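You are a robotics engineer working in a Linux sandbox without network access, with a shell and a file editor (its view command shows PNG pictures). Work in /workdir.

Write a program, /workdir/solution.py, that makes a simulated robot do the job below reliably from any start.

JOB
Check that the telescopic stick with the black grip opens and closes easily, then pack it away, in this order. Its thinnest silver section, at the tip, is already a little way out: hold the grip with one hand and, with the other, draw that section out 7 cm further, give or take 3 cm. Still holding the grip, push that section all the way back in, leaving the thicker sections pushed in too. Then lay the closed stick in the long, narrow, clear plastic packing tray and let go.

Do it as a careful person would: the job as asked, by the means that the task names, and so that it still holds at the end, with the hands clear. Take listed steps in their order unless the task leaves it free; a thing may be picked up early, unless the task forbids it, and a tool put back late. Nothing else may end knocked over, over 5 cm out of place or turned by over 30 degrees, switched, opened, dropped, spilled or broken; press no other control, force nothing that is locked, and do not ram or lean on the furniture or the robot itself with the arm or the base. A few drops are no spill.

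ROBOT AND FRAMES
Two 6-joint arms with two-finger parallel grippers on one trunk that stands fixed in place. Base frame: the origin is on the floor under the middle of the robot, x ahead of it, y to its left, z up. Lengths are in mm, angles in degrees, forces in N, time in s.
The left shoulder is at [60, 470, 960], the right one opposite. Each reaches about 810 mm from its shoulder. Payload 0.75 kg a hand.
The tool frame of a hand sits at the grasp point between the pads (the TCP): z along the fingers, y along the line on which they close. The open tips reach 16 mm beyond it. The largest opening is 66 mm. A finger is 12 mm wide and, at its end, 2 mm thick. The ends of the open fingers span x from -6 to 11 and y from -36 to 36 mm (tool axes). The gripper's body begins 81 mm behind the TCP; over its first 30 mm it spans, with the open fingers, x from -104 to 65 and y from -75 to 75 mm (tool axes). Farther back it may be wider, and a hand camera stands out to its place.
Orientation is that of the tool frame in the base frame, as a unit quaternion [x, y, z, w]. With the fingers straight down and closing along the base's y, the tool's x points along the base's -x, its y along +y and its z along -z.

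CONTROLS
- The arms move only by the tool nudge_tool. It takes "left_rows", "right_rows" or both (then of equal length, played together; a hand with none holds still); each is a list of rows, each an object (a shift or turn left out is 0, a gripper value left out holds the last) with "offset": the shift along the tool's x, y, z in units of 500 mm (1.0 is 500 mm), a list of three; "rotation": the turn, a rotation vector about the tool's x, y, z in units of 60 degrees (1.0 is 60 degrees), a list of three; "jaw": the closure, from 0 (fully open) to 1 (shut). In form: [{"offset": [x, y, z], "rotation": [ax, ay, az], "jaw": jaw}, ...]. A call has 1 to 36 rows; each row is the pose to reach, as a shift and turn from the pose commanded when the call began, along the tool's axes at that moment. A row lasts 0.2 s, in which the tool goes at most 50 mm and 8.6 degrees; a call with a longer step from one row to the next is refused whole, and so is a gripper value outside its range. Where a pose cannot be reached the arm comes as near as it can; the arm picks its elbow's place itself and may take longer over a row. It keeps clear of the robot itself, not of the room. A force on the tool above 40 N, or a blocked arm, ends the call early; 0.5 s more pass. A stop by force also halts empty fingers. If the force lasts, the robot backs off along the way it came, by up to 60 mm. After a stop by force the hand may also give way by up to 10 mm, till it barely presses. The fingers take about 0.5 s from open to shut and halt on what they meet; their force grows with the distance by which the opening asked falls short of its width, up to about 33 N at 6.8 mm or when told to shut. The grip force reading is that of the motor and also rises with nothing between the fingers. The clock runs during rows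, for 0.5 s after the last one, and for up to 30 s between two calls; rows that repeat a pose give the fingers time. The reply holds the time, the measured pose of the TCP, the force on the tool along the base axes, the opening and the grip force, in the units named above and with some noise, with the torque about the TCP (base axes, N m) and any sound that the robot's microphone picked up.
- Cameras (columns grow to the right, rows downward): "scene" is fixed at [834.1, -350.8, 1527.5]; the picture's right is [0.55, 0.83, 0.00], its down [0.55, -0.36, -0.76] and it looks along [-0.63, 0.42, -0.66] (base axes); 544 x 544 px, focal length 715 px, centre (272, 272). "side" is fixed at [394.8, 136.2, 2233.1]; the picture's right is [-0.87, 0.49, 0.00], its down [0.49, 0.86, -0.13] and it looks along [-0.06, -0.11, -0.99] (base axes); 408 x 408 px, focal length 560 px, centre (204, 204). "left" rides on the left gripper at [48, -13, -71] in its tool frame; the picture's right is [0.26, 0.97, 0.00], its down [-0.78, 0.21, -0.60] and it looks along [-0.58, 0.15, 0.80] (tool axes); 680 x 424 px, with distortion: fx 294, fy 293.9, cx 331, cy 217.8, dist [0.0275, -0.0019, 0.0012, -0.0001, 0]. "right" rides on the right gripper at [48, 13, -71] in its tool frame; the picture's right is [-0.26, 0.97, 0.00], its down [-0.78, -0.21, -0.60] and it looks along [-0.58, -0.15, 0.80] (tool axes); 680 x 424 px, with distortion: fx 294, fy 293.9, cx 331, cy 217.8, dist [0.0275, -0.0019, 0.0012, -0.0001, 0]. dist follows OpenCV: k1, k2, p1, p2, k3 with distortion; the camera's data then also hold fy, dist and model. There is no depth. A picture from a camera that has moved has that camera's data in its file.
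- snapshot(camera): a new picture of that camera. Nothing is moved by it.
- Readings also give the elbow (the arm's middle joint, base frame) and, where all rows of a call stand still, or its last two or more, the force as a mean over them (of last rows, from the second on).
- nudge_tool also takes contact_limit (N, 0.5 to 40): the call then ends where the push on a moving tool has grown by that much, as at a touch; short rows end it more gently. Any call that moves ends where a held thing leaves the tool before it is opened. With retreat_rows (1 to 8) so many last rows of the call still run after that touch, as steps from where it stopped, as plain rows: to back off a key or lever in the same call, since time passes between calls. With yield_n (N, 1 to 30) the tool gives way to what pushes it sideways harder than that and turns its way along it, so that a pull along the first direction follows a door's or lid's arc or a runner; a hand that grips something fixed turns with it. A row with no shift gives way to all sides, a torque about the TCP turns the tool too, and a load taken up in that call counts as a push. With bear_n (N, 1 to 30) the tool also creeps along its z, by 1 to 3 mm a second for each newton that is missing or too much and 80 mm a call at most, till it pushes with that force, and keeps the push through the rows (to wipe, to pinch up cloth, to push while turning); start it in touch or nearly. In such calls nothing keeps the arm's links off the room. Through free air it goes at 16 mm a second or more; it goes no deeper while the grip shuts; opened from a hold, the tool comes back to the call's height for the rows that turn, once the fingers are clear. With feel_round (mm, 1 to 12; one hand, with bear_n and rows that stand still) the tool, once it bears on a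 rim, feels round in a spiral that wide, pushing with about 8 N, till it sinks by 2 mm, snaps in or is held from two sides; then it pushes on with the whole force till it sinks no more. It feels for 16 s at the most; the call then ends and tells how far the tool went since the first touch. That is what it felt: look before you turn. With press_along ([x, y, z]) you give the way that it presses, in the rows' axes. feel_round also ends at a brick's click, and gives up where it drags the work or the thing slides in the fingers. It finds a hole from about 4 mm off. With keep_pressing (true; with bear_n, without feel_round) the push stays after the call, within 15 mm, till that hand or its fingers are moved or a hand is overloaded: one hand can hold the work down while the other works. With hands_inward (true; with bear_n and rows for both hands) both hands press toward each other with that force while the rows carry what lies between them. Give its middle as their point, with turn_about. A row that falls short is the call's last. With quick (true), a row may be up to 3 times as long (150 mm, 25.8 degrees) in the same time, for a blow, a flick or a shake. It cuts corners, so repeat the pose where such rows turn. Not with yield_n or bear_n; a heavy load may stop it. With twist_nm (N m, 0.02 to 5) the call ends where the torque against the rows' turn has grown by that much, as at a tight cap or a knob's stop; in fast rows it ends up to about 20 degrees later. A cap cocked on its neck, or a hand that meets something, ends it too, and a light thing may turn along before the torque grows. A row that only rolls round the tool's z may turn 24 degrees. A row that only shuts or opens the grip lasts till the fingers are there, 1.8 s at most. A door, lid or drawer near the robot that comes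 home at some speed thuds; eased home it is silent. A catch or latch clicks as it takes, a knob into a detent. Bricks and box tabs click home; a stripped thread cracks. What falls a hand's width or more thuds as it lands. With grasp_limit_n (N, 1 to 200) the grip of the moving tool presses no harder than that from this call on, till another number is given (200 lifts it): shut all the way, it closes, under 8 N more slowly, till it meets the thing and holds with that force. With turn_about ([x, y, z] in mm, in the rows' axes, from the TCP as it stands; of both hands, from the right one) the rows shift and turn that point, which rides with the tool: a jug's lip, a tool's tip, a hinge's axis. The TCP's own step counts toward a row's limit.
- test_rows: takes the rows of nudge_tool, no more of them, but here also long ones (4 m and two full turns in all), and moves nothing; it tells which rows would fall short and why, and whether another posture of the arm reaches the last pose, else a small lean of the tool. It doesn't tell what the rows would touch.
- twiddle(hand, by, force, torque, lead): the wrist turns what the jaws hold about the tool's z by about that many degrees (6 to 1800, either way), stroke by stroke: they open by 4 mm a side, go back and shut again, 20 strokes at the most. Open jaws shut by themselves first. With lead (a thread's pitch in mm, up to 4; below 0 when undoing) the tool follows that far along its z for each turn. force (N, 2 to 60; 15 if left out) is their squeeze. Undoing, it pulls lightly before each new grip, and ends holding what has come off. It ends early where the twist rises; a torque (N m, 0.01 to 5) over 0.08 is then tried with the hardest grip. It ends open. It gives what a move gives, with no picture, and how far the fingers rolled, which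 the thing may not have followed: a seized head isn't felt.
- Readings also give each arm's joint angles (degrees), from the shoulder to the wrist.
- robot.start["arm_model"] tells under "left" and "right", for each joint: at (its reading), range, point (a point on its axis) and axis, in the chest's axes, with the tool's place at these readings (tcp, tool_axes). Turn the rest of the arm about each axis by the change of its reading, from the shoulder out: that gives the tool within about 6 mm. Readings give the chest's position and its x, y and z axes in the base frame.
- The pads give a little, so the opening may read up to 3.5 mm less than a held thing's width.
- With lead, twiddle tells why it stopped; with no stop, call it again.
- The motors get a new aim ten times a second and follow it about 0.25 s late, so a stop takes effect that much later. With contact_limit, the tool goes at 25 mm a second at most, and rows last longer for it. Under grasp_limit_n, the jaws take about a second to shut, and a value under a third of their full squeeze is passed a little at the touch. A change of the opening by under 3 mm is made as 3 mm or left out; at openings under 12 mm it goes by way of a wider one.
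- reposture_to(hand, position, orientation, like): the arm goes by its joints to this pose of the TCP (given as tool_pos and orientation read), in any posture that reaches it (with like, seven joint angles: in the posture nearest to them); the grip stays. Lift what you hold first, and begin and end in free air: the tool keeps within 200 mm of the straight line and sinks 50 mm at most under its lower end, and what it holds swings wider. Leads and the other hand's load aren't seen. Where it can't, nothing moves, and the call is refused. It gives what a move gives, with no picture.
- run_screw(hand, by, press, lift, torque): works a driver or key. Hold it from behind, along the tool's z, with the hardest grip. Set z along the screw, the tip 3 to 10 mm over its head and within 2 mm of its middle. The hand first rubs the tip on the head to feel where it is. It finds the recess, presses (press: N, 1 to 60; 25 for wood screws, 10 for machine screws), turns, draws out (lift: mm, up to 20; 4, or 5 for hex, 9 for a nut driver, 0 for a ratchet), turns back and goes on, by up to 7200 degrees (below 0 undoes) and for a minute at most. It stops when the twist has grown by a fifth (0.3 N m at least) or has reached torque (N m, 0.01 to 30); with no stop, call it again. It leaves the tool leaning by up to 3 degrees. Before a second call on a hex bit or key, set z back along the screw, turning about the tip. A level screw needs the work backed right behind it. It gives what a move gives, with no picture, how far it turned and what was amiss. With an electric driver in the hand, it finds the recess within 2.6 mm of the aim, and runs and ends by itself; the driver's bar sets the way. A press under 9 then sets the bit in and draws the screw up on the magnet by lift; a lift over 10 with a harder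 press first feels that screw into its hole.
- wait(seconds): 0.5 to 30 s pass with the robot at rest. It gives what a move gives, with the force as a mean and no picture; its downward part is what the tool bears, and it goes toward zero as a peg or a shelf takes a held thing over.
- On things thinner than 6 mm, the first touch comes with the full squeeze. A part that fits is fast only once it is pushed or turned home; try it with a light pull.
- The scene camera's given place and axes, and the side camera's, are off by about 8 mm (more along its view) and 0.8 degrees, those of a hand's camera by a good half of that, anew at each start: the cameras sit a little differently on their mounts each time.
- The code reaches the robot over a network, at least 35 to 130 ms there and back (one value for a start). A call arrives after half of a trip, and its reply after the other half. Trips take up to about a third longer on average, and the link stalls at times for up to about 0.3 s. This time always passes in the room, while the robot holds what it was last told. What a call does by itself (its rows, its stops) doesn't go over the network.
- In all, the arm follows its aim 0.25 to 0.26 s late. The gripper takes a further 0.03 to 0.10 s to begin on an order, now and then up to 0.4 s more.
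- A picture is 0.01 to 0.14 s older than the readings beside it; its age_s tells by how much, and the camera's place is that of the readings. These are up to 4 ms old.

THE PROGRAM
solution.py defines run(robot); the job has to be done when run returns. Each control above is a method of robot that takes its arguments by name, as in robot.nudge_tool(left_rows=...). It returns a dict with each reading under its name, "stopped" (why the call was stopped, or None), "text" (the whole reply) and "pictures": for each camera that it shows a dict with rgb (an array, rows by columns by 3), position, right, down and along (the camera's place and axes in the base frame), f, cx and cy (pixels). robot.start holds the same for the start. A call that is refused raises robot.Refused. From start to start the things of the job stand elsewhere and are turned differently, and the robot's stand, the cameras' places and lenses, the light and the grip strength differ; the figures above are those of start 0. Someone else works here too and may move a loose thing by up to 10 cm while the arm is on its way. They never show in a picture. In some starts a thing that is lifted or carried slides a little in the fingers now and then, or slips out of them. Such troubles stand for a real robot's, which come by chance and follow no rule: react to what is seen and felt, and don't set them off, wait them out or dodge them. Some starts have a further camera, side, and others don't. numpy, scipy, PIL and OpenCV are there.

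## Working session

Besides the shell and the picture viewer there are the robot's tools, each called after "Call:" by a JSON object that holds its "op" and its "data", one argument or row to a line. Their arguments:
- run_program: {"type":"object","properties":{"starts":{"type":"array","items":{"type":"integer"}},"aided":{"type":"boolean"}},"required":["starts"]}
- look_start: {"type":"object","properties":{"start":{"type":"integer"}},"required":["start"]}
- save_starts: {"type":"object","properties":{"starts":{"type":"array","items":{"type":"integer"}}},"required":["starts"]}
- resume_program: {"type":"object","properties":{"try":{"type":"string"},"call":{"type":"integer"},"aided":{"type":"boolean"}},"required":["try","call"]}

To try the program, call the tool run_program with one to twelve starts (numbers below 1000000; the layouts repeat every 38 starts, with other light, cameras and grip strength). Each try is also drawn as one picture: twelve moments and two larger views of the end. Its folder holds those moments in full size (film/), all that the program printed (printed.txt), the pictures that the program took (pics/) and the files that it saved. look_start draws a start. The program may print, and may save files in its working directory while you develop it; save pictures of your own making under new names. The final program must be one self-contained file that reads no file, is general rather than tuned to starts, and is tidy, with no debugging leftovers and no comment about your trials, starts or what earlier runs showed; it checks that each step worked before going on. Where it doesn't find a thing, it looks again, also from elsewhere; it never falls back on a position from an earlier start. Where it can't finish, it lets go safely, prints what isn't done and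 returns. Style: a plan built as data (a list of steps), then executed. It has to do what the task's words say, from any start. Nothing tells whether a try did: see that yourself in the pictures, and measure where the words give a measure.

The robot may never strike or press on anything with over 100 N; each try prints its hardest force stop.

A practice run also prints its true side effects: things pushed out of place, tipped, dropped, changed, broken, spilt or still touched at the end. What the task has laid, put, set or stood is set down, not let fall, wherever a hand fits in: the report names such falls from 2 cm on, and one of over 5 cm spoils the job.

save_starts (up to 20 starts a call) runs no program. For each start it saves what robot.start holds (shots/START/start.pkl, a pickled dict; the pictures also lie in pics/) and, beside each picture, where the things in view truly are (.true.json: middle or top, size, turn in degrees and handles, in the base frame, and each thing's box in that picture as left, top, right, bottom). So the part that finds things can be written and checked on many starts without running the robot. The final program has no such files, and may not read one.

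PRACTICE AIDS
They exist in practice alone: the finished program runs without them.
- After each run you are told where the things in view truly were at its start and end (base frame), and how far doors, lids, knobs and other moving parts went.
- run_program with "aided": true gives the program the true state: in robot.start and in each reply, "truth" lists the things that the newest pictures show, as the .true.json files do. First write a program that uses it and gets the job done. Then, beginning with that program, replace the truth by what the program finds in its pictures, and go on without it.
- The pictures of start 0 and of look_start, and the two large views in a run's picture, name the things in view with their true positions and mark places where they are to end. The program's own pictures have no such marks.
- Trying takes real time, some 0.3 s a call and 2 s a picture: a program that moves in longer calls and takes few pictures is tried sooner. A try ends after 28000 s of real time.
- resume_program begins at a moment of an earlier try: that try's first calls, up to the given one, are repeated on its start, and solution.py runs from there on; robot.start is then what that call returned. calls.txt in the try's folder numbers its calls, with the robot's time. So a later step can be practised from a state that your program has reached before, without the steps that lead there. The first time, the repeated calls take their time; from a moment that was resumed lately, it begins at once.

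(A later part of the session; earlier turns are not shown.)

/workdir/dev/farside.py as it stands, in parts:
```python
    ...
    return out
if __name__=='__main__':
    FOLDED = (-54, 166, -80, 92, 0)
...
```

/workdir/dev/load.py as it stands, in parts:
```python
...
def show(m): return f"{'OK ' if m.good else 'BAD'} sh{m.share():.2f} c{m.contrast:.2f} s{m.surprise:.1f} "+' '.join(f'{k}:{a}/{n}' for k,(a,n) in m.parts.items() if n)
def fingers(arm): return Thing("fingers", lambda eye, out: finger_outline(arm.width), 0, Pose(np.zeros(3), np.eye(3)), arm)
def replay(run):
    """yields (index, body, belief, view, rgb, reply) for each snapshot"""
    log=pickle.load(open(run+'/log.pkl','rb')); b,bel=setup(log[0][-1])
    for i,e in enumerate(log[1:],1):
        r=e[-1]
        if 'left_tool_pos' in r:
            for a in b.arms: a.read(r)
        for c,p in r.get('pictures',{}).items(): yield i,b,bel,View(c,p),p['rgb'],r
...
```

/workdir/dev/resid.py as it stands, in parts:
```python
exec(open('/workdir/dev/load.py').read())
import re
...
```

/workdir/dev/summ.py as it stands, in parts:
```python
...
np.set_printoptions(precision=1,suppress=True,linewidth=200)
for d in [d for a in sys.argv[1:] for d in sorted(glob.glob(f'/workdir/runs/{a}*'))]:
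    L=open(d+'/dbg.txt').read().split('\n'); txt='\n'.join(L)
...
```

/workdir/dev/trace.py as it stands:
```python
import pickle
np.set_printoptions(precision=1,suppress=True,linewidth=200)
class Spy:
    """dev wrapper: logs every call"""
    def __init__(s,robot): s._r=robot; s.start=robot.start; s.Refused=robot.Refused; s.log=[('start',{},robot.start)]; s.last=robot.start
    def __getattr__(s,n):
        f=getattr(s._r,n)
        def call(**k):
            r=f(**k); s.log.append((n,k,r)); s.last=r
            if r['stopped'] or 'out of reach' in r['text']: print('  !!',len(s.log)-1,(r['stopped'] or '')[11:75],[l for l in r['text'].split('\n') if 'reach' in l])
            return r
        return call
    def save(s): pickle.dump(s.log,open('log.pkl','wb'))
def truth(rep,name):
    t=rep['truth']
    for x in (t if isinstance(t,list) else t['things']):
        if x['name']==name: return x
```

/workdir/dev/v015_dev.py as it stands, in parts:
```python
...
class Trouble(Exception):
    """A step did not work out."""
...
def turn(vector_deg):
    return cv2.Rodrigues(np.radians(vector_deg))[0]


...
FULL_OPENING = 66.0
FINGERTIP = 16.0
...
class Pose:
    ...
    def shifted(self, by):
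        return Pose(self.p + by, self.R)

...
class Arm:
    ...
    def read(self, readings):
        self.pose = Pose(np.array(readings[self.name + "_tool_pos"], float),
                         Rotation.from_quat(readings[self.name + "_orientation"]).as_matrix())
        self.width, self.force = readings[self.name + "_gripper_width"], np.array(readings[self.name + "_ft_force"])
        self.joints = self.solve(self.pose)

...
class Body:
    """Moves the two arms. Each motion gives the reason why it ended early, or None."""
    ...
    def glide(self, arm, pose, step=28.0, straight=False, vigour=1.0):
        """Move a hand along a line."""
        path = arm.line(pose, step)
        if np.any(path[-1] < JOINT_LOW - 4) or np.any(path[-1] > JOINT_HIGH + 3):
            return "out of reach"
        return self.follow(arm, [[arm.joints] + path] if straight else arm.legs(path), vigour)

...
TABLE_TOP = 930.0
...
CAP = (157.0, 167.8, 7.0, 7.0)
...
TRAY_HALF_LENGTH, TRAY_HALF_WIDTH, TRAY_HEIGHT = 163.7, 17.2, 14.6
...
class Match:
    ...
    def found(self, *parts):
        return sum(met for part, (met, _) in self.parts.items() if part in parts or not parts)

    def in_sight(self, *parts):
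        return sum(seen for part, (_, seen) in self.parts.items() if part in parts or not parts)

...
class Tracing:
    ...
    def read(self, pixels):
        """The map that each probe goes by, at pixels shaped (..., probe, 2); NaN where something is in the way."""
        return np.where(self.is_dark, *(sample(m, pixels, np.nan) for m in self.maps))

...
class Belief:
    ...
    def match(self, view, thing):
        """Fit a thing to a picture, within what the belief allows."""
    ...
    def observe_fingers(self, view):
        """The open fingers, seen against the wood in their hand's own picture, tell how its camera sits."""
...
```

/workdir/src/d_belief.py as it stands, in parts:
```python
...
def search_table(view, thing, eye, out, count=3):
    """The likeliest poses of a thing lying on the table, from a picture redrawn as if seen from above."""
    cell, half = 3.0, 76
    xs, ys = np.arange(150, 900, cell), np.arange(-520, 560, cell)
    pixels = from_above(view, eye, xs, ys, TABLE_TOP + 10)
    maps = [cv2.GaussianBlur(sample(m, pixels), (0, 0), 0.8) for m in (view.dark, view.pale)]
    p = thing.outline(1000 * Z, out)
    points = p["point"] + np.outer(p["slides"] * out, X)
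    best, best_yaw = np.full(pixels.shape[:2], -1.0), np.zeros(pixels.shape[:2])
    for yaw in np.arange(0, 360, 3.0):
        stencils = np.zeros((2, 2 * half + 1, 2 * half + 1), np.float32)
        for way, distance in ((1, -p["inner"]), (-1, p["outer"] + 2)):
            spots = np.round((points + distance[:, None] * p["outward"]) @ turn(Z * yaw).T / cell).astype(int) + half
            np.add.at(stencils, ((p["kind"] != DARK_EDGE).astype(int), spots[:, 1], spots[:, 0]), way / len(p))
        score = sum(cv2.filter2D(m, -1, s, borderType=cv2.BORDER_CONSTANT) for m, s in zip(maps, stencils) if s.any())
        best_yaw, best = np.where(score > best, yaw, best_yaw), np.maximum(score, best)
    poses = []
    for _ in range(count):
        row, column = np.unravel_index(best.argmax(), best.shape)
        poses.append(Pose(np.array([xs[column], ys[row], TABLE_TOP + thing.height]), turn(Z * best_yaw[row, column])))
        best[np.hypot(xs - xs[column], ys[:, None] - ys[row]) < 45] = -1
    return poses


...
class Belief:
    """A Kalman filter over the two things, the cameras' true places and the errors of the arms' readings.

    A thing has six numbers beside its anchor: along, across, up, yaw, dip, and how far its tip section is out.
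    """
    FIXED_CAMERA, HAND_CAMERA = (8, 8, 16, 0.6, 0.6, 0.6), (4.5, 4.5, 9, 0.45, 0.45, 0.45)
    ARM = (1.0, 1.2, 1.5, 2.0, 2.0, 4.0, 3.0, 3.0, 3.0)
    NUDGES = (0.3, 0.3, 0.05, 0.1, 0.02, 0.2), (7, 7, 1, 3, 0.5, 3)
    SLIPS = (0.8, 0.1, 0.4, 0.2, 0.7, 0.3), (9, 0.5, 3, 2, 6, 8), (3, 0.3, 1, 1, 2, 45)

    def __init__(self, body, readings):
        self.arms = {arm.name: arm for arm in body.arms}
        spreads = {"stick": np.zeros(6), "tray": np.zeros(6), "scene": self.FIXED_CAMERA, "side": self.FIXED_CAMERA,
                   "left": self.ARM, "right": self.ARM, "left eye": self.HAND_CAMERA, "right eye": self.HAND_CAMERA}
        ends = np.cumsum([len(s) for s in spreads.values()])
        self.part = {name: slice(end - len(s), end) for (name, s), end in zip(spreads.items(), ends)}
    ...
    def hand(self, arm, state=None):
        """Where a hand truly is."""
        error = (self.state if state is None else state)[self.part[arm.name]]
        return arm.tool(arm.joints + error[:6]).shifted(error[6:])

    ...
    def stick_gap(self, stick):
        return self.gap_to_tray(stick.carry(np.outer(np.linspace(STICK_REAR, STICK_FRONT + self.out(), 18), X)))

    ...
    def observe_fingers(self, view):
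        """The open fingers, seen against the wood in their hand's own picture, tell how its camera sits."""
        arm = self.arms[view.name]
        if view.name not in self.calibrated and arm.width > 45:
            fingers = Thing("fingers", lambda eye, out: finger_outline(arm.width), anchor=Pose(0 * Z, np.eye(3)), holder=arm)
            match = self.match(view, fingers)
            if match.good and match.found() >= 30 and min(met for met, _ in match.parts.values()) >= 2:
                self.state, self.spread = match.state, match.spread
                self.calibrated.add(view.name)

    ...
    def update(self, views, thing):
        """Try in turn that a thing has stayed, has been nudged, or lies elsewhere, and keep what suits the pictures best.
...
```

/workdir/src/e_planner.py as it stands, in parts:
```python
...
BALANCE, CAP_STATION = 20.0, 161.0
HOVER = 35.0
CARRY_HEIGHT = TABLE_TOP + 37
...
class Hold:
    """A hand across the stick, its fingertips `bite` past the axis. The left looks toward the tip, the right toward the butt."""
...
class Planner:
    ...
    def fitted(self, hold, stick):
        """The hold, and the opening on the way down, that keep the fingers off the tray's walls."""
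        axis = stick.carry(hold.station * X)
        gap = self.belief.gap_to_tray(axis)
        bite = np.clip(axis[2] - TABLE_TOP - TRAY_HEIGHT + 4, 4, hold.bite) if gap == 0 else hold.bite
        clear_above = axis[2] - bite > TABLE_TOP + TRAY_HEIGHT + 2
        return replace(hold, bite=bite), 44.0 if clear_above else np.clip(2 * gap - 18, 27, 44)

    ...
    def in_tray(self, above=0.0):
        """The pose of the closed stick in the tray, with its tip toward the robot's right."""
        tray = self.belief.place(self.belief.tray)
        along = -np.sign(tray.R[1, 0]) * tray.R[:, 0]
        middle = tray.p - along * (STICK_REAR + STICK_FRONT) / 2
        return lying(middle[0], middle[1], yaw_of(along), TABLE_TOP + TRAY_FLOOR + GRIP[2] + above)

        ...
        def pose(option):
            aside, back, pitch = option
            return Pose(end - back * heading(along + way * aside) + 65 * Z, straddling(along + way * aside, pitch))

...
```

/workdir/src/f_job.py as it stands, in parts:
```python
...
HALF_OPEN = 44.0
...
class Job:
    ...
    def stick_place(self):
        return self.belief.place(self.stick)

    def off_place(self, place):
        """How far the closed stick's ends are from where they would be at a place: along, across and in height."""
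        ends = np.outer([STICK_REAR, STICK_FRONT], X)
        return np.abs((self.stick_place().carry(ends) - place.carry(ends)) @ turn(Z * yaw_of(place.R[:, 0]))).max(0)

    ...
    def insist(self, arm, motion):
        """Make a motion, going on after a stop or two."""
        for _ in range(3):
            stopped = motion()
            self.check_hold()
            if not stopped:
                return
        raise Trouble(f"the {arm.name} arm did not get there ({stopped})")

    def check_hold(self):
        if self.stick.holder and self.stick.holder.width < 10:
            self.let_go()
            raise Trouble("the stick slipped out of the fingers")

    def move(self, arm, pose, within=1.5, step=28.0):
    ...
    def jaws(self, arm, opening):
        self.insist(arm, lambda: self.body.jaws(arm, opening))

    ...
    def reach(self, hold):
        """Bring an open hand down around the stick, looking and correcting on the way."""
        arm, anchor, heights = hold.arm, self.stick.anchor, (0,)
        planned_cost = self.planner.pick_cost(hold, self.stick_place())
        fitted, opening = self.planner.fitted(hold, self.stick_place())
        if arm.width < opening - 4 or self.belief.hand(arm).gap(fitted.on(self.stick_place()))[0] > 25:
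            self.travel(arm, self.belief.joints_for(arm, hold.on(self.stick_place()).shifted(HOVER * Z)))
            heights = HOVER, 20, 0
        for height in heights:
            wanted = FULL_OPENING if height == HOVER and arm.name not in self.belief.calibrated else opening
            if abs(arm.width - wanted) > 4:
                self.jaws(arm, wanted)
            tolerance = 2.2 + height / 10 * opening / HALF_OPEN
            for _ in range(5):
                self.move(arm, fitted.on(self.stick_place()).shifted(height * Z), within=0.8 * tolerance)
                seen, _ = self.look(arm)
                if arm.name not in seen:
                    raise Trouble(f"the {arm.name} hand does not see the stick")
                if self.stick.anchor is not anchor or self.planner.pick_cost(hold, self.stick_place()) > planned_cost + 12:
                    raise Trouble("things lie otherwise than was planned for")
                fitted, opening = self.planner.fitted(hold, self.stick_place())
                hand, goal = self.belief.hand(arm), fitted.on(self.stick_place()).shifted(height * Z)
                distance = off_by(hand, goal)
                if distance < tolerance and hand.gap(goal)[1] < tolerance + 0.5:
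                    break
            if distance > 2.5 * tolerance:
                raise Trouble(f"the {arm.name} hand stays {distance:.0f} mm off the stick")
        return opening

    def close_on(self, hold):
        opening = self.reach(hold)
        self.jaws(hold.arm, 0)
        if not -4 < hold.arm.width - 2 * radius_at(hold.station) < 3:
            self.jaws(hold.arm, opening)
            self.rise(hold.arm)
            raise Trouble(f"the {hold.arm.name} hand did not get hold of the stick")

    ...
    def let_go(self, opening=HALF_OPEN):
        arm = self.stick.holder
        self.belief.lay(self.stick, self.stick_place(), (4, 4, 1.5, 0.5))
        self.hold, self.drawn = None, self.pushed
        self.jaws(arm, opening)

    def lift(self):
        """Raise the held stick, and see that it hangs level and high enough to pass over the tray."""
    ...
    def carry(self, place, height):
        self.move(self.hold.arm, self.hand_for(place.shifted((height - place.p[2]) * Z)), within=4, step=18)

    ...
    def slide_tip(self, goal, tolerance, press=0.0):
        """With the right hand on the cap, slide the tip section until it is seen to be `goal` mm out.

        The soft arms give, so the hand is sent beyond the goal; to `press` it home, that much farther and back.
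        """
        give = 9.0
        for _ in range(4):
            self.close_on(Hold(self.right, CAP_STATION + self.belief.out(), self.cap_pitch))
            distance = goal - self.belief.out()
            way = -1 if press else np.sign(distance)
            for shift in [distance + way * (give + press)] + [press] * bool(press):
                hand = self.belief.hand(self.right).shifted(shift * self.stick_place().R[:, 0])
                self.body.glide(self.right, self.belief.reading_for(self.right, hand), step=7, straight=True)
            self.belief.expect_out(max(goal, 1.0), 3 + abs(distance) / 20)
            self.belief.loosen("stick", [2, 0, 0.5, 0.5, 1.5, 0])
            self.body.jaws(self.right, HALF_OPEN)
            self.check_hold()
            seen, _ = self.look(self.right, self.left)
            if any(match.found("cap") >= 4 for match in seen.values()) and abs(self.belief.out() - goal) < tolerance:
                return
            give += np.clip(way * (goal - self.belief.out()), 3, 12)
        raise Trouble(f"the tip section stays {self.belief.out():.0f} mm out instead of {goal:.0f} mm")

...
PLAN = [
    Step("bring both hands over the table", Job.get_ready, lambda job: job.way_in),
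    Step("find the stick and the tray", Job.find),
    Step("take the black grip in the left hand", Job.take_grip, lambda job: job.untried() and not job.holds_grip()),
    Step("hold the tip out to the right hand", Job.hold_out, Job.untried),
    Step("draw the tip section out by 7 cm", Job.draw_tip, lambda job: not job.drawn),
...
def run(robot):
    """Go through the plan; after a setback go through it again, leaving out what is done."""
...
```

View /tmp/m.png

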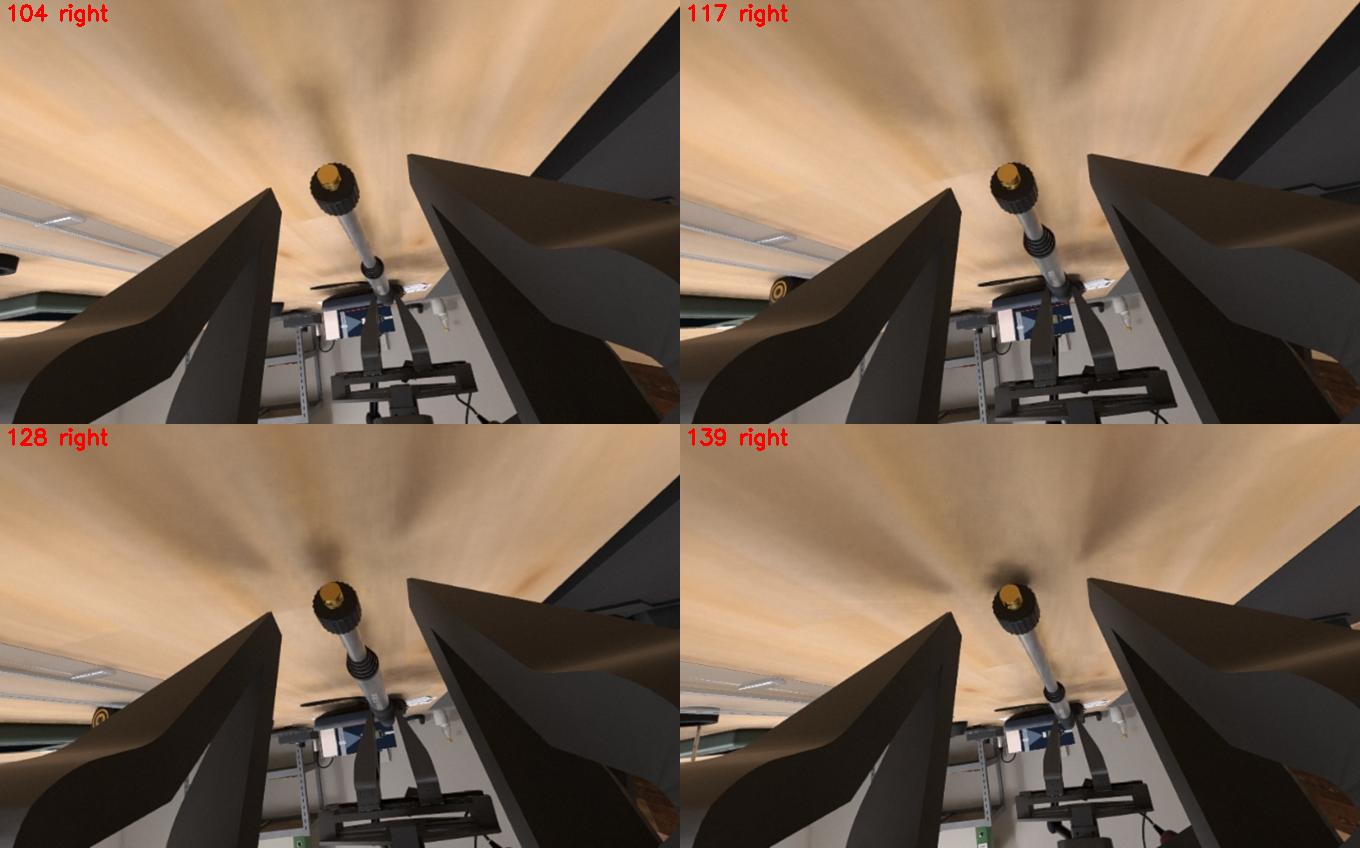

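```bash
cd /workdir && python3 dev/summ.py 014 015 016 018 | cut -c1-150; cat dev/load.py | head -50
```

```text
014_start10 side F23.5 l60p-10 r90p20 l-12p24 r195p16 r264p16 rel along-1.1 across-3.4 drop11 maxmiss7 [left, right] stops 0
014_start2 side F21.2 l-28p0 r196p32 r267p32 r60p32 rel along-1.1 across1.4 drop13 maxmiss6 [left, right] stops 0
014_start29 side F24.9 l-20p-10 r90p32 l-28p32 r196p16 r258p16 rel along1.0 across-1.0 drop13 maxmiss7 [left, right] stops 0
014_start33 side F33.0 l90p0 r118p32 l-28p32 r196p16 r265p16 rel along1.0 across0.1 drop10 maxmiss4 [left, right] stops 0
015_start0 side F33.1 r60p32 l-12p16 r196p24 r267p24 rel along-0.1 across-0.2 drop13 maxmiss5 [left, right] stops 0
015_start1 side F24.2 r90p32 l-28p32 r196p16 r266p16 rel along1.8 across-1.4 drop11 maxmiss6 [left, right] stops 0
015_start11 side F33.4 l-28p0 r196p32 r268p32 r60p24 rel along-0.2 across-1.5 drop10 maxmiss4 [left, right] stops 0
015_start12 side F33.4 r32p32 l-28p32 r195p16 r266p16 rel along2.0 across-0.8 drop13 maxmiss6 [left, right] stops 0
015_start13 side F25.9 r118p32 l-28p8 r196p24 r262p24 rel along0.9 across0.5 drop11 maxmiss5 [left, right] stops 0
015_start14 side F33.4 r118p32 l-28p16 r196p16 r267p16 rel along-1.1 across0.1 drop11 maxmiss5 [left, right] stops 0
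015_start16 side F32.7 r118p32 l-12p24 r195p16 r265p16 rel along0.7 across-0.2 drop7 maxmiss5 [left, right] stops 0
015_start17 side F25.9 l32p0 l32p-10 r118p32 l-28p24 r196p24 r263p24 rel along0.1 across-2.2 drop9 maxmiss6 [left, right] stops 0
     Setback while trying to take the black grip in the left hand: things lie otherwise than was planned for.
015_start4 side F24.8 r118p32 l-28p32 r196p16 r264p16 rel along1.0 across-1.7 drop14 maxmiss5 [left, right] stops 2
015_start5 side F25.3 r118p32 l-12p32 r195p16 r262p16 rel along0.0 across-1.3 drop11 maxmiss6 [left, right] stops 0
015_start6 side F24.2 l90p-20 r118p32 l-28p32 r196p16 r267p16 rel along0.0 across1.0 drop9 maxmiss6 [left, right] stops 0
015_start7 side F33.5 l90p-20 r118p20 r90p32 l-12p32 r196p16 r265p16 rel along0.5 across-0.3 drop8 maxmiss4 [left, right] stops 0
     Setback while trying to take the black grip in the left hand: things lie otherwise than was planned for.
016_start12230 NOSIDE F33.3 r118p20 l-12p32 r195p16 r265p16 rel along2.5 across-1.0 drop12 maxmiss5 [left, right] stops 1
016_start152025 NOSIDE F26.7 r118p20 l-12p24 r196p16 r264p16 rel along0.8 across-1.2 drop13 maxmiss6 [left, right] stops 0
016_start2121 NOSIDE F32.1 r60p32 r118p20 l-28p0 r196p32 r269p32 r46p24 rel along-0.5 across-0.1 drop15 maxmiss6 [left, right] stops 1
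     Setback while trying to take the black grip in the left hand: things lie otherwise than was planned for.
016_start29549 NOSIDE F28.2 r118p20 l-28p32 r196p16 r266p16 rel along0.9 across-1.2 drop12 maxmiss6 [left, right] stops 0
016_start342026 NOSIDE F21.7 l32p12 r90p32 l-28p32 r196p16 r266p16 rel along-1.9 across-2.3 drop13 maxmiss6 [left, right] stops 1
016_start3859 NOSIDE F32.7 r118p32 l-12p24 r195p16 r264p16 rel along0.9 across0.2 drop8 maxmiss5 [left, right] stops 0
016_start456028 NOSIDE F29.2 r60p32 l-28p0 r196p32 r270p32 rel along-0.1 across0.2 drop12 maxmiss5 [left, right] stops 1
016_start57024 NOSIDE F26.8 r60p32 l-28p24 r195p16 r264p16 rel along0.9 across-1.2 drop11 maxmiss5 [left, right] stops 0
016_start666 NOSIDE F32.0 r60p32 l-12p32 r196p16 r268p16 rel along0.0 across-0.9 drop10 maxmiss5 [left, right] stops 0
016_start760030 NOSIDE F33.0 r32p32 l-12p32 r196p16 r265p16 rel along-1.1 across-2.4 drop11 maxmiss6 [left, right] stops 1
016_start9522 NOSIDE F33.1 l60p-10 r118p32 l-28p32 r195p16 r264p16 rel along-1.2 across-1.4 drop10 maxmiss5 [left, right] stops 0
018_start0 side F32.9 r60p32 l-12p16 l-12p16 r196p24 r267p24 rel along-1.0 across0.9 drop11 maxmiss5 [left, right] stops 0
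     Setback while trying to hold the tip out to the right hand: the stick slipped out of the fingers.
018_start1 side F23.6 r90p32 l-28p32 r196p16 l-28p32 r196p16 r266p16 rel along0.8 across-1.3 drop12 maxmiss5 [left, right] stops 0
     Setback while trying to draw the tip section out by 7 cm: the stick slipped out of the fingers.
018_start2 side F20.9 l-28p0 r196p32 r267p32 l-28p0 r266p32 r197p32 r197p32 r279p32 r279p32 r198p32 r266p32 r60p32 rel along-1.0 across-1.6 drop14 max
     Setback while trying to push the tip section all the way in: the stick slipped out of the fingers.
     Setback while trying to draw the tip section out by 7 cm: the right hand did not get hold of the stick.
018_start4 side F24.5 r118p32 l-12p32 r196p16 r265p16 l-28p32 rel along-0.0 across-1.7 drop10 maxmiss5 [left, right] stops 0
     Setback while trying to lay the stick in the tray: the stick slipped out of the fingers.
018_start5 side F25.6 r118p32 l-12p32 r195p16 r265p16 rel along59.2 across-118.6 drop24 maxmiss4 [left, right] stops 0
     Setback while trying to lay the stick in the tray: the stick slipped out of the fingers.
018_start6 side F23.7 l90p-20 r118p32 l-28p32 r197p16 r265p16 rel along31.0 across-92.0 drop22 maxmiss6 [left, right] stops 0
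     Setback while trying to push the tip section all the way in: the stick slipped out of the fingers.
     Traceback (most recent call last):
import sys,pickle,glob,os,time,json
for _f in sorted(glob.glob('/workdir/src/*.py')): exec(compile(open(_f).read(),_f,'exec'))
np.set_printoptions(precision=1,suppress=True,linewidth=200)
def truth(rep,name):
    t=rep['truth']
    for x in (t if isinstance(t,list) else t['things']):
        if x['name']==name: return x
LAY={l[0]:l for l in pickle.load(open('/workdir/dev/layouts.pkl','rb'))}
def shot(n): return pickle.load(open(f'/workdir/shots/{n}/start.pkl','rb'))
class Fake:
    def __init__(s,st): s.start=st
def setup(st):
    b=Body(Fake(st)); return b,Belief(b,st)
def draw(bel,view,rgb,things,state=None,sc=2,mask=False):
    im=cv2.resize(np.ascontiguousarray(rgb[...,::-1]),None,fx=sc,fy=sc,interpolation=cv2.INTER_CUBIC)
    for th in things:
        st=bel.state if state is None else state
        rel=bel.eye(view,st).inverse()@bel.place(th,st); out=bel.out(st)*(th is bel.stick)
        maps=bel.maps(view,th)
        if mask: m=cv2.resize(np.isnan(maps[0]).astype(np.uint8),None,fx=sc,fy=sc,interpolation=0)>0; im[m]=im[m]*.7+np.array([60,0,0])
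        t=Tracing(view,maps,th.outline,lambda u:(rel,out),np.zeros(1)); off,vis=t.edges(2.5)
        for p,n,o,v in zip(t.pixels[0],t.normal,off,vis):
            if abs(p).max()>3000: continue
            c=(0,255,0) if abs(o)<1.3 else (0,0,255) if v else (255,255,0); tg=np.array([n[1],-n[0]])*1.5
            cv2.line(im,tuple((((p-tg+.5)*sc-.5)*16).astype(int)),tuple((((p+tg+.5)*sc-.5)*16).astype(int)),c,1,cv2.LINE_AA,4)
    return im
def sheet(ims,cols,out='/tmp/m.png'):
    w=max(i.shape[1] for i in ims);h=max(i.shape[0] for i in ims); M=np.zeros((h*-(-len(ims)//cols),w*cols,3),np.uint8)
    for k,i in enumerate(ims): M[k//cols*h:][:i.shape[0],k%cols*w:][:,:i.shape[1]]=i
    cv2.imwrite(out,M)
def show(m): return f"{'OK ' if m.good else 'BAD'} sh{m.share():.2f} c{m.contrast:.2f} s{m.surprise:.1f} "+' '.join(f'{k}:{a}/{n}' for k,(a,n) in m.parts.items() if n)
def fingers(arm): return Thing("fingers", lambda eye, out: finger_outline(arm.width), 0, Pose(np.zeros(3), np.eye(3)), arm)
def replay(run):
    """yields (index, body, belief, view, rgb, reply) for each snapshot"""
    log=pickle.load(open(run+'/log.pkl','rb')); b,bel=setup(log[0][-1])
    for i,e in enumerate(log[1:],1):
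        r=e[-1]
        if 'left_tool_pos' in r:
            for a in b.arms: a.read(r)
        for c,p in r.get('pictures',{}).items(): yield i,b,bel,View(c,p),p['rgb'],r
_LOGS={}
def case(run,c):
    """belief, views, pictures, truth for a dumped case"""
    if run not in _LOGS: _LOGS.clear(); _LOGS[run]=pickle.load(open(f'/workdir/runs/{run}/log.pkl','rb'))
    log=_LOGS[run]; b,bel=setup(log[0][-1]); i=c['at']
    r=[e[-1] for e in log[:i+1] if 'left_tool_pos' in e[-1]][-1]
    for a in b.arms: a.read(r)
    bel.state,bel.spread,bel.calibrated=c['state'].copy(),c['spread'].copy(),set(c['cal'])
    for th,(an,h) in zip((bel.stick,bel.tray),c['things']): th.anchor=an and Pose(*an); th.holder=h and bel.arms[h]
    pics={}
```

```bash
cd /workdir && cat > dev/caltest.py <<'EOF'
exec(open('/workdir/dev/load.py').read())
from multiprocessing import Pool
def one(run):
    out=[];n={'left':0,'right':0}
    for i,b,bel,view,rgb,r in replay(run):
        if view.name in bel.arms and view.name not in bel.calibrated and bel.arms[view.name].width>45:
            arm=bel.arms[view.name]; m=bel.match(view,fingers(arm)); bel.observe_fingers(view); n[view.name]+=1
            if view.name not in bel.calibrated and n[view.name]<4: out.append(f'   #{i} {view.name} w{arm.width:.0f} {show(m)}')
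            elif view.name in bel.calibrated and n[view.name]>1: out.append(f'   #{i} {view.name} cal after {n[view.name]} {bel.state[bel.part[view.name+" eye"]]}')
    return run.split('/')[-1],out
if __name__=='__main__':
    runs=[d for a in sys.argv[1:] for d in sorted(glob.glob(f'/workdir/runs/{a}*'))]
    with Pool(4) as p:
        for r,o in p.imap(one,runs):
            if o: print(r); print('\n'.join(o))
EOF
nproc; python3 dev/caltest.py 014 015 016 018
```

```text
2
014_start2
   #40 right w66 BAD sh0.58 c0.51 s2.1 back -1:7/7 back 1:0/4 end -1:0/4 end 1:4/4 front -1:7/7 front 1:0/5
   #45 right cal after 2 [-2.  -0.9  4.7  0.  -0.   0.2]
014_start33
   #42 right w66 OK  sh0.85 c0.59 s1.2 back -1:7/7 back 1:1/5 end -1:4/4 end 1:4/4 front -1:7/7 front 1:6/7
   #99 right cal after 2 [ 1.9 -1.   7.7 -0.  -0.   0.2]
015_start11
   #35 right w66 OK  sh0.84 c0.50 s1.6 back -1:7/7 back 1:5/6 end -1:4/4 end 1:2/4 front -1:7/7 front 1:1/3
   #40 right cal after 2 [ 4.   1.5 10.7 -0.   0.2 -0.2]
015_start17
   #15 right w66 OK  sh0.82 c0.71 s1.4 back -1:7/7 back 1:0/4 end -1:4/4 front -1:7/7
   #44 right w66 OK  sh0.85 c0.56 s1.6 back -1:7/7 back 1:0/4 end -1:4/4 end 1:4/4 front -1:7/7 front 1:6/7
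   #48 right w66 OK  sh0.78 c0.57 s1.6 back -1:7/7 back 1:0/4 end -1:4/4 end 1:4/4 front -1:7/7 front 1:3/6
   #97 right cal after 4 [-3.2  2.9 11.7 -0.1 -0.1 -0.2]
015_start7
   #39 right w66 OK  sh0.71 c0.59 s1.6 back -1:7/7 back 1:0/5 end -1:4/4 end 1:0/4 front -1:7/7 front 1:6/7
   #43 right cal after 2 [ 4.1  5.2  6.3 -0.  -0.   0.4]
016_start2121
   #16 left w66 OK  sh1.00 c0.62 s1.0 back 1:5/5 end 1:4/4 front 1:6/6
   #42 left cal after 2 [-2.5  2.3  5.6 -0.1  0.1 -0.4]
016_start342026
   #18 left w66 OK  sh0.85 c0.41 s2.2 back -1:6/7 back 1:7/7 end -1:0/4 end 1:4/4 front -1:7/7 front 1:4/4
   #19 right w66 OK  sh0.85 c0.59 s2.5 back -1:7/7 back 1:6/7 end -1:4/4 end 1:0/4 front -1:7/7 front 1:4/4
   #22 left w66 OK  sh0.77 c0.38 s0.8 back -1:0/3 back 1:7/7 end -1:0/4 end 1:4/4 front -1:7/7 front 1:5/5
   #23 right w66 OK  sh0.86 c0.54 s2.8 back -1:7/7 back 1:6/7 end -1:4/4 end 1:0/4 front -1:7/7 front 1:7/7
   #28 left cal after 3 [ 0.3  1.2  3.6  0.1  0.1 -0.5]
   #52 right cal after 3 [ 7.8  4.3 -2.9 -0.1  0.2 -0.2]
016_start9522
   #33 right w66 OK  sh0.71 c0.59 s0.6 back -1:6/6 back 1:1/7 end -1:4/4 end 1:4/4 front -1:7/7 front 1:0/3
   #36 right w66 OK  sh0.81 c0.59 s1.2 back -1:7/7 back 1:1/7 end -1:4/4 end 1:3/4 front -1:7/7 front 1:7/7
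   #83 right cal after 3 [ 0.2  1.1 -0.3 -0.1 -0.   0. ]
018_start2
   #38 right w66 BAD sh0.56 c0.50 s2.1 back -1:7/7 back 1:0/5 end -1:0/4 end 1:4/4 front -1:7/7 front 1:0/5
   #43 right w66 OK  sh0.93 c0.68 s0.8 back -1:5/5 back 1:3/4 end -1:4/4 end 1:4/4 front -1:7/7 front 1:5/6
   #94 right w66 OK  sh0.94 c0.69 s0.8 back -1:6/6 back 1:3/4 end -1:4/4 end 1:4/4 front -1:7/7 front 1:5/6
   #221 right cal after 5 [-2.  -0.8  4.7  0.1 -0.   0.1]
```

```bash
cd /workdir && cat > dev/caltest2.py <<'EOF'
exec(open('/workdir/dev/load.py').read())
from multiprocessing import Pool
def one(run):
    res={'left':[],'right':[]}
    for i,b,bel,view,rgb,r in replay(run):
        if view.name in bel.arms and bel.arms[view.name].width>38 and len(res[view.name])<9:
            arm=bel.arms[view.name]; m=bel.match(view,fingers(arm))
            res[view.name].append((i,arm.width,m.good,m.found(),m.in_sight(),{k:v for k,v in m.parts.items()},m.state[bel.part[view.name+' eye']].copy()))
    return run.split('/')[-1],res
if __name__=='__main__':
    runs=[d for a in sys.argv[1:] for d in sorted(glob.glob(f'/workdir/runs/{a}*'))]
    with Pool(2) as p: R=list(p.imap(one,runs))
    pickle.dump(R,open('/tmp/cal.pkl','wb'))
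EOF
time python3 dev/caltest2.py 014 015 016 018_start2 && python3 - <<'EOF'
import pickle,numpy as np
np.set_printoptions(precision=1,suppress=True,linewidth=200)
R=pickle.load(open('/tmp/cal.pkl','rb'))
rows=[]
for run,res in R:
    for h,L in res.items():
        strict=lambda e:e[2] and e[3]>=30 and min(m for m,_ in e[5].values())>=2
        ref=[e[6] for e in L if strict(e) and e[1]>45]
        if not ref: print(run,h,'no ref'); continue
        ref=np.median(ref,0)
        for e in L: rows.append((run,h,e,strict(e),e[6][:3]-ref[:3]))
for name,sel in (('strict66',lambda r:r[3] and r[2][1]>45),('strict44',lambda r:r[3] and r[2][1]<45),
   ('good44 not strict',lambda r:r[2][2] and not r[3] and r[2][1]<45),('good66 not strict',lambda r:r[2][2] and not r[3] and r[2][1]>45),
   ('loose',lambda r:r[2][2] and not r[3] and r[2][3]>=24 and r[2][3]>=0.9*r[2][4] and min(m for m,_ in r[2][5].values())>=2)):
    E=np.array([r[4] for r in rows if sel(r)]); print(name,len(E),'mean',E.mean(0),'sd',E.std(0),'max',abs(E).max(0))
print(len([r for r in rows if r[2][1]<45]))
EOF
```

```text
018_start2 right no ref
strict66 103 mean [-0. -0. -0.] sd [0. 0. 0.] max [0.1 0.  0. ]
strict44 273 mean [-0.   0.1 -0.2] sd [0.1 0.1 0.2] max [0.2 0.3 0.8]
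good44 not strict 22 mean [-0.3 -0.1  1. ] sd [0.6 0.6 2.4] max [1.6 1.3 7.8]
good66 not strict 13 mean [ 0.3 -0.1  0.7] sd [1.4 1.  3.8] max [3.  1.8 7.7]
loose 4 mean [0.1 0.1 0.1] sd [0. 0. 0.] max [0.1 0.1 0.1]
296
real	0m18.604s
user	0m33.352s
sys	0m2.198s
```

```bash
cd /workdir && python3 - <<'EOF'
import pickle,numpy as np
np.set_printoptions(precision=1,suppress=True,linewidth=200)
R=pickle.load(open('/tmp/cal.pkl','rb'))
E=[];first=[]
for run,res in R:
    for h,L in res.items():
        ok=lambda e:e[2] and e[3]>=24 and min(m for m,_ in e[5].values())>=2
        ref=np.median([e[6] for e in L if ok(e)],0)
        E+=[e[6][:3]-ref[:3] for e in L if ok(e)]
        s=''.join(('W' if e[1]>45 else 'h') if ok(e) else ('_' if e[1]>45 else '.') for e in L)
        if '.' in s or '_' in s: print(run,h,s)
E=np.array(E); print(len(E),E.std(0),abs(E).max(0))
EOF
```

```text
014_start10 right WWhhhh.hh
014_start2 left WWh.hhhhh
014_start2 right _Whhhhhhh
014_start29 right Whhhh.hhh
014_start33 left WWh.hhhhh
014_start33 right _hhh.Whhh
015_start11 left WWhhhhh..
015_start11 right _WWhhhhhh
015_start16 right WWhhh.hhh
015_start17 right ___hhh.Wh
015_start4 right WWhhhh.hh
015_start7 left WWhhh.hhh
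015_start7 right _WWhhhhhh
016_start2121 left _WWhhhhhh
016_start2121 right WWWhhhh.h
016_start342026 left __WWhhhhh
016_start342026 right __WWhhh.h
016_start456028 left WWh.
016_start456028 right WWhhh.hhh
016_start760030 right Whhh.hhhh
016_start9522 right __hhh.WWh
018_start2 right _WhhhhWhh
390 [0.  0.1 0.2] [0.2 0.3 0.8]
```

```bash
cd /workdir && python3 - <<'EOF'
def sub(p,old,new):
    s=open(p).read(); assert s.count(old)==1,(p,old,s.count(old)); open(p,'w').write(s.replace(old,new))
d='src/d_belief.py'; e='src/e_planner.py'; f='src/f_job.py'
sub(d,"    cell, half = 3.0, 76\n","    cell = 3.0\n")
sub(d,"""    points = p["point"] + np.outer(p["slides"] * out, X)
    best, best_yaw""","""    points = p["point"] + np.outer(p["slides"] * out, X)
    half = int((np.linalg.norm(points, axis=1).max() + 24) / cell)
    best, best_yaw""")
sub(d,"NUDGES = (0.3, 0.3, 0.05, 0.1, 0.02, 0.2), (7, 7, 1, 3, 0.5, 3)","NUDGES = (0.3, 0.3, 0.05, 0.1, 0.02, 0.2), (7, 7, 1, 3, 0.5, 3), (3, 3, 1, 1, 0.5, 45)")
sub(d,"arm.width > 45:","arm.width > 38:")
sub(d,"match.found() >= 30 and","match.found() >= 24 and")
sub(e,"""        bite = np.clip(axis[2] - TABLE_TOP - TRAY_HEIGHT + 4, 4, hold.bite) if gap == 0 else hold.bite
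""","""        bite = np.clip(axis[2] - TABLE_TOP - (TRAY_HEIGHT - 4 if gap == 0 else 2), 4, hold.bite)
""")
sub(e,"keep the fingers off the tray's walls.","keep the fingers off the table and the tray's walls.")
sub(f,"""            wanted = FULL_OPENING if height == HOVER and arm.name not in self.belief.calibrated else opening
""","""            wanted = HALF_OPEN if height == HOVER else opening
""")
sub(f,"""        if self.stick.holder and self.stick.holder.width < 10:
            self.let_go()
            raise Trouble("the stick slipped out of the fingers")
""","""        \"\"\"If the stick has slipped out of its hold, open that hand; the other may still have the cap, and lays it down.\"\"\"
        if self.stick.holder and self.stick.holder.width < 10:
            other = self.body.other(self.stick.holder)
            self.let_go()
            if other.width < 20:
                self.body.glide(other, other.pose.shifted((TABLE_TOP + FINGERTIP + 5 - self.belief.hand(other).p[2]) * Z), step=10)
                self.body.jaws(other, HALF_OPEN)
            raise Trouble("the stick slipped out of the fingers")
""")
sub(f,"""            self.close_on(Hold(self.right, CAP_STATION + self.belief.out(), self.cap_pitch))
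""","""            if self.stick_place().carry((CAP_STATION + self.belief.out()) * X)[2] < CARRY_HEIGHT - 13:
                self.lift()
            self.close_on(Hold(self.right, CAP_STATION + self.belief.out(), self.cap_pitch, bite=11))
""")
sub(f,"""            self.body.jaws(self.right, HALF_OPEN)
            self.check_hold()
""","""            self.check_hold()
            kept_cap = self.right.width > CAP[2]
            self.jaws(self.right, HALF_OPEN)
""")
sub(f,"give += np.clip(way * (goal - self.belief.out()), 3, 12)","give += kept_cap * np.clip(way * (goal - self.belief.out()), 3, 12)")
EOF
cat > dev/mkdrop.py <<'EOF'
"""usage: mkdrop.py start:step:nth[:dx[:dyaw]] ...  -> dev/drop.py (drops the stick after the nth call within a step, after shifting/turning the hand)"""
import sys,pickle
tab=[]
for a in sys.argv[1:]:
    n,step,k,dx,dyaw=(a.split(':')+['0','0'])[:5]; s=pickle.load(open(f'/workdir/shots/{n}/start.pkl','rb'))
    tab.append((list(s['left_tool_pos'])+list(s['right_tool_pos']),step,k,float(dx),float(dyaw)))
open('/workdir/dev/drop.py','w').write(f'''
_TAB={tab!r}
_D={{'step':None,'n':0,'done':False,'job':None,'closed':0}}
def _mark(f,name):
    def g(job):
        _D.update(step=name,n=0,job=job,closed=0); f(job)
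    return g
for _s,_n in zip(PLAN,['ready','find','grip','hold_out','draw','push','for_tray','pack','check']): _s.action=_mark(_s.action,_n)
_send=Body.send
def _send2(self,arm,rows):
    r=_send(self,arm,rows); job=_D['job']; st=self.robot.start
    key=np.r_[st['left_tool_pos'],st['right_tool_pos']]
    _,step,k,dx,dyaw=min(_TAB,key=lambda t:np.linalg.norm(key-t[0]))
    if job and job.stick.holder and _D['step']==step and not _D['done']:
        _D['n']+=1; h=job.stick.holder; _D['closed']+=self.other(h).width<20
        if (k=='over' and job.belief.stick_gap(job.stick_place())==0 and job.off_place(job.planner.in_tray())[1]<8) or k==str(_D['n']) or k=='c'+str(_D['closed']):
            _D['done']=True; print('DROP at',step,k,dx,dyaw,'#',len(_R[0].log)-1,job.stick_place().p)
            if dx or dyaw: self.glide(h,Pose(h.pose.p+dx*X,turn(Z*dyaw)@h.pose.R))
            z={{"offset":[0,0,0],"rotation":[0,0,0]}}
            _send(self,h,[dict(z,jaw=0.5)]*3); _send(self,h,[dict(z,jaw=1.0)]*2); print('width after',h.width)
    return r
Body.send=_send2
''')
EOF
python3 dev/mkdrop.py 6:push:c1 8:draw:c1 12:draw:c2 13:pack:over:-16 14:pack:over:0:12 16:pack:over:18 11:pack:over:-25:-8 && dev/build.sh dev/trace.py dev/hook.py dev/drop.py
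```

```text
1423 solution.py
```

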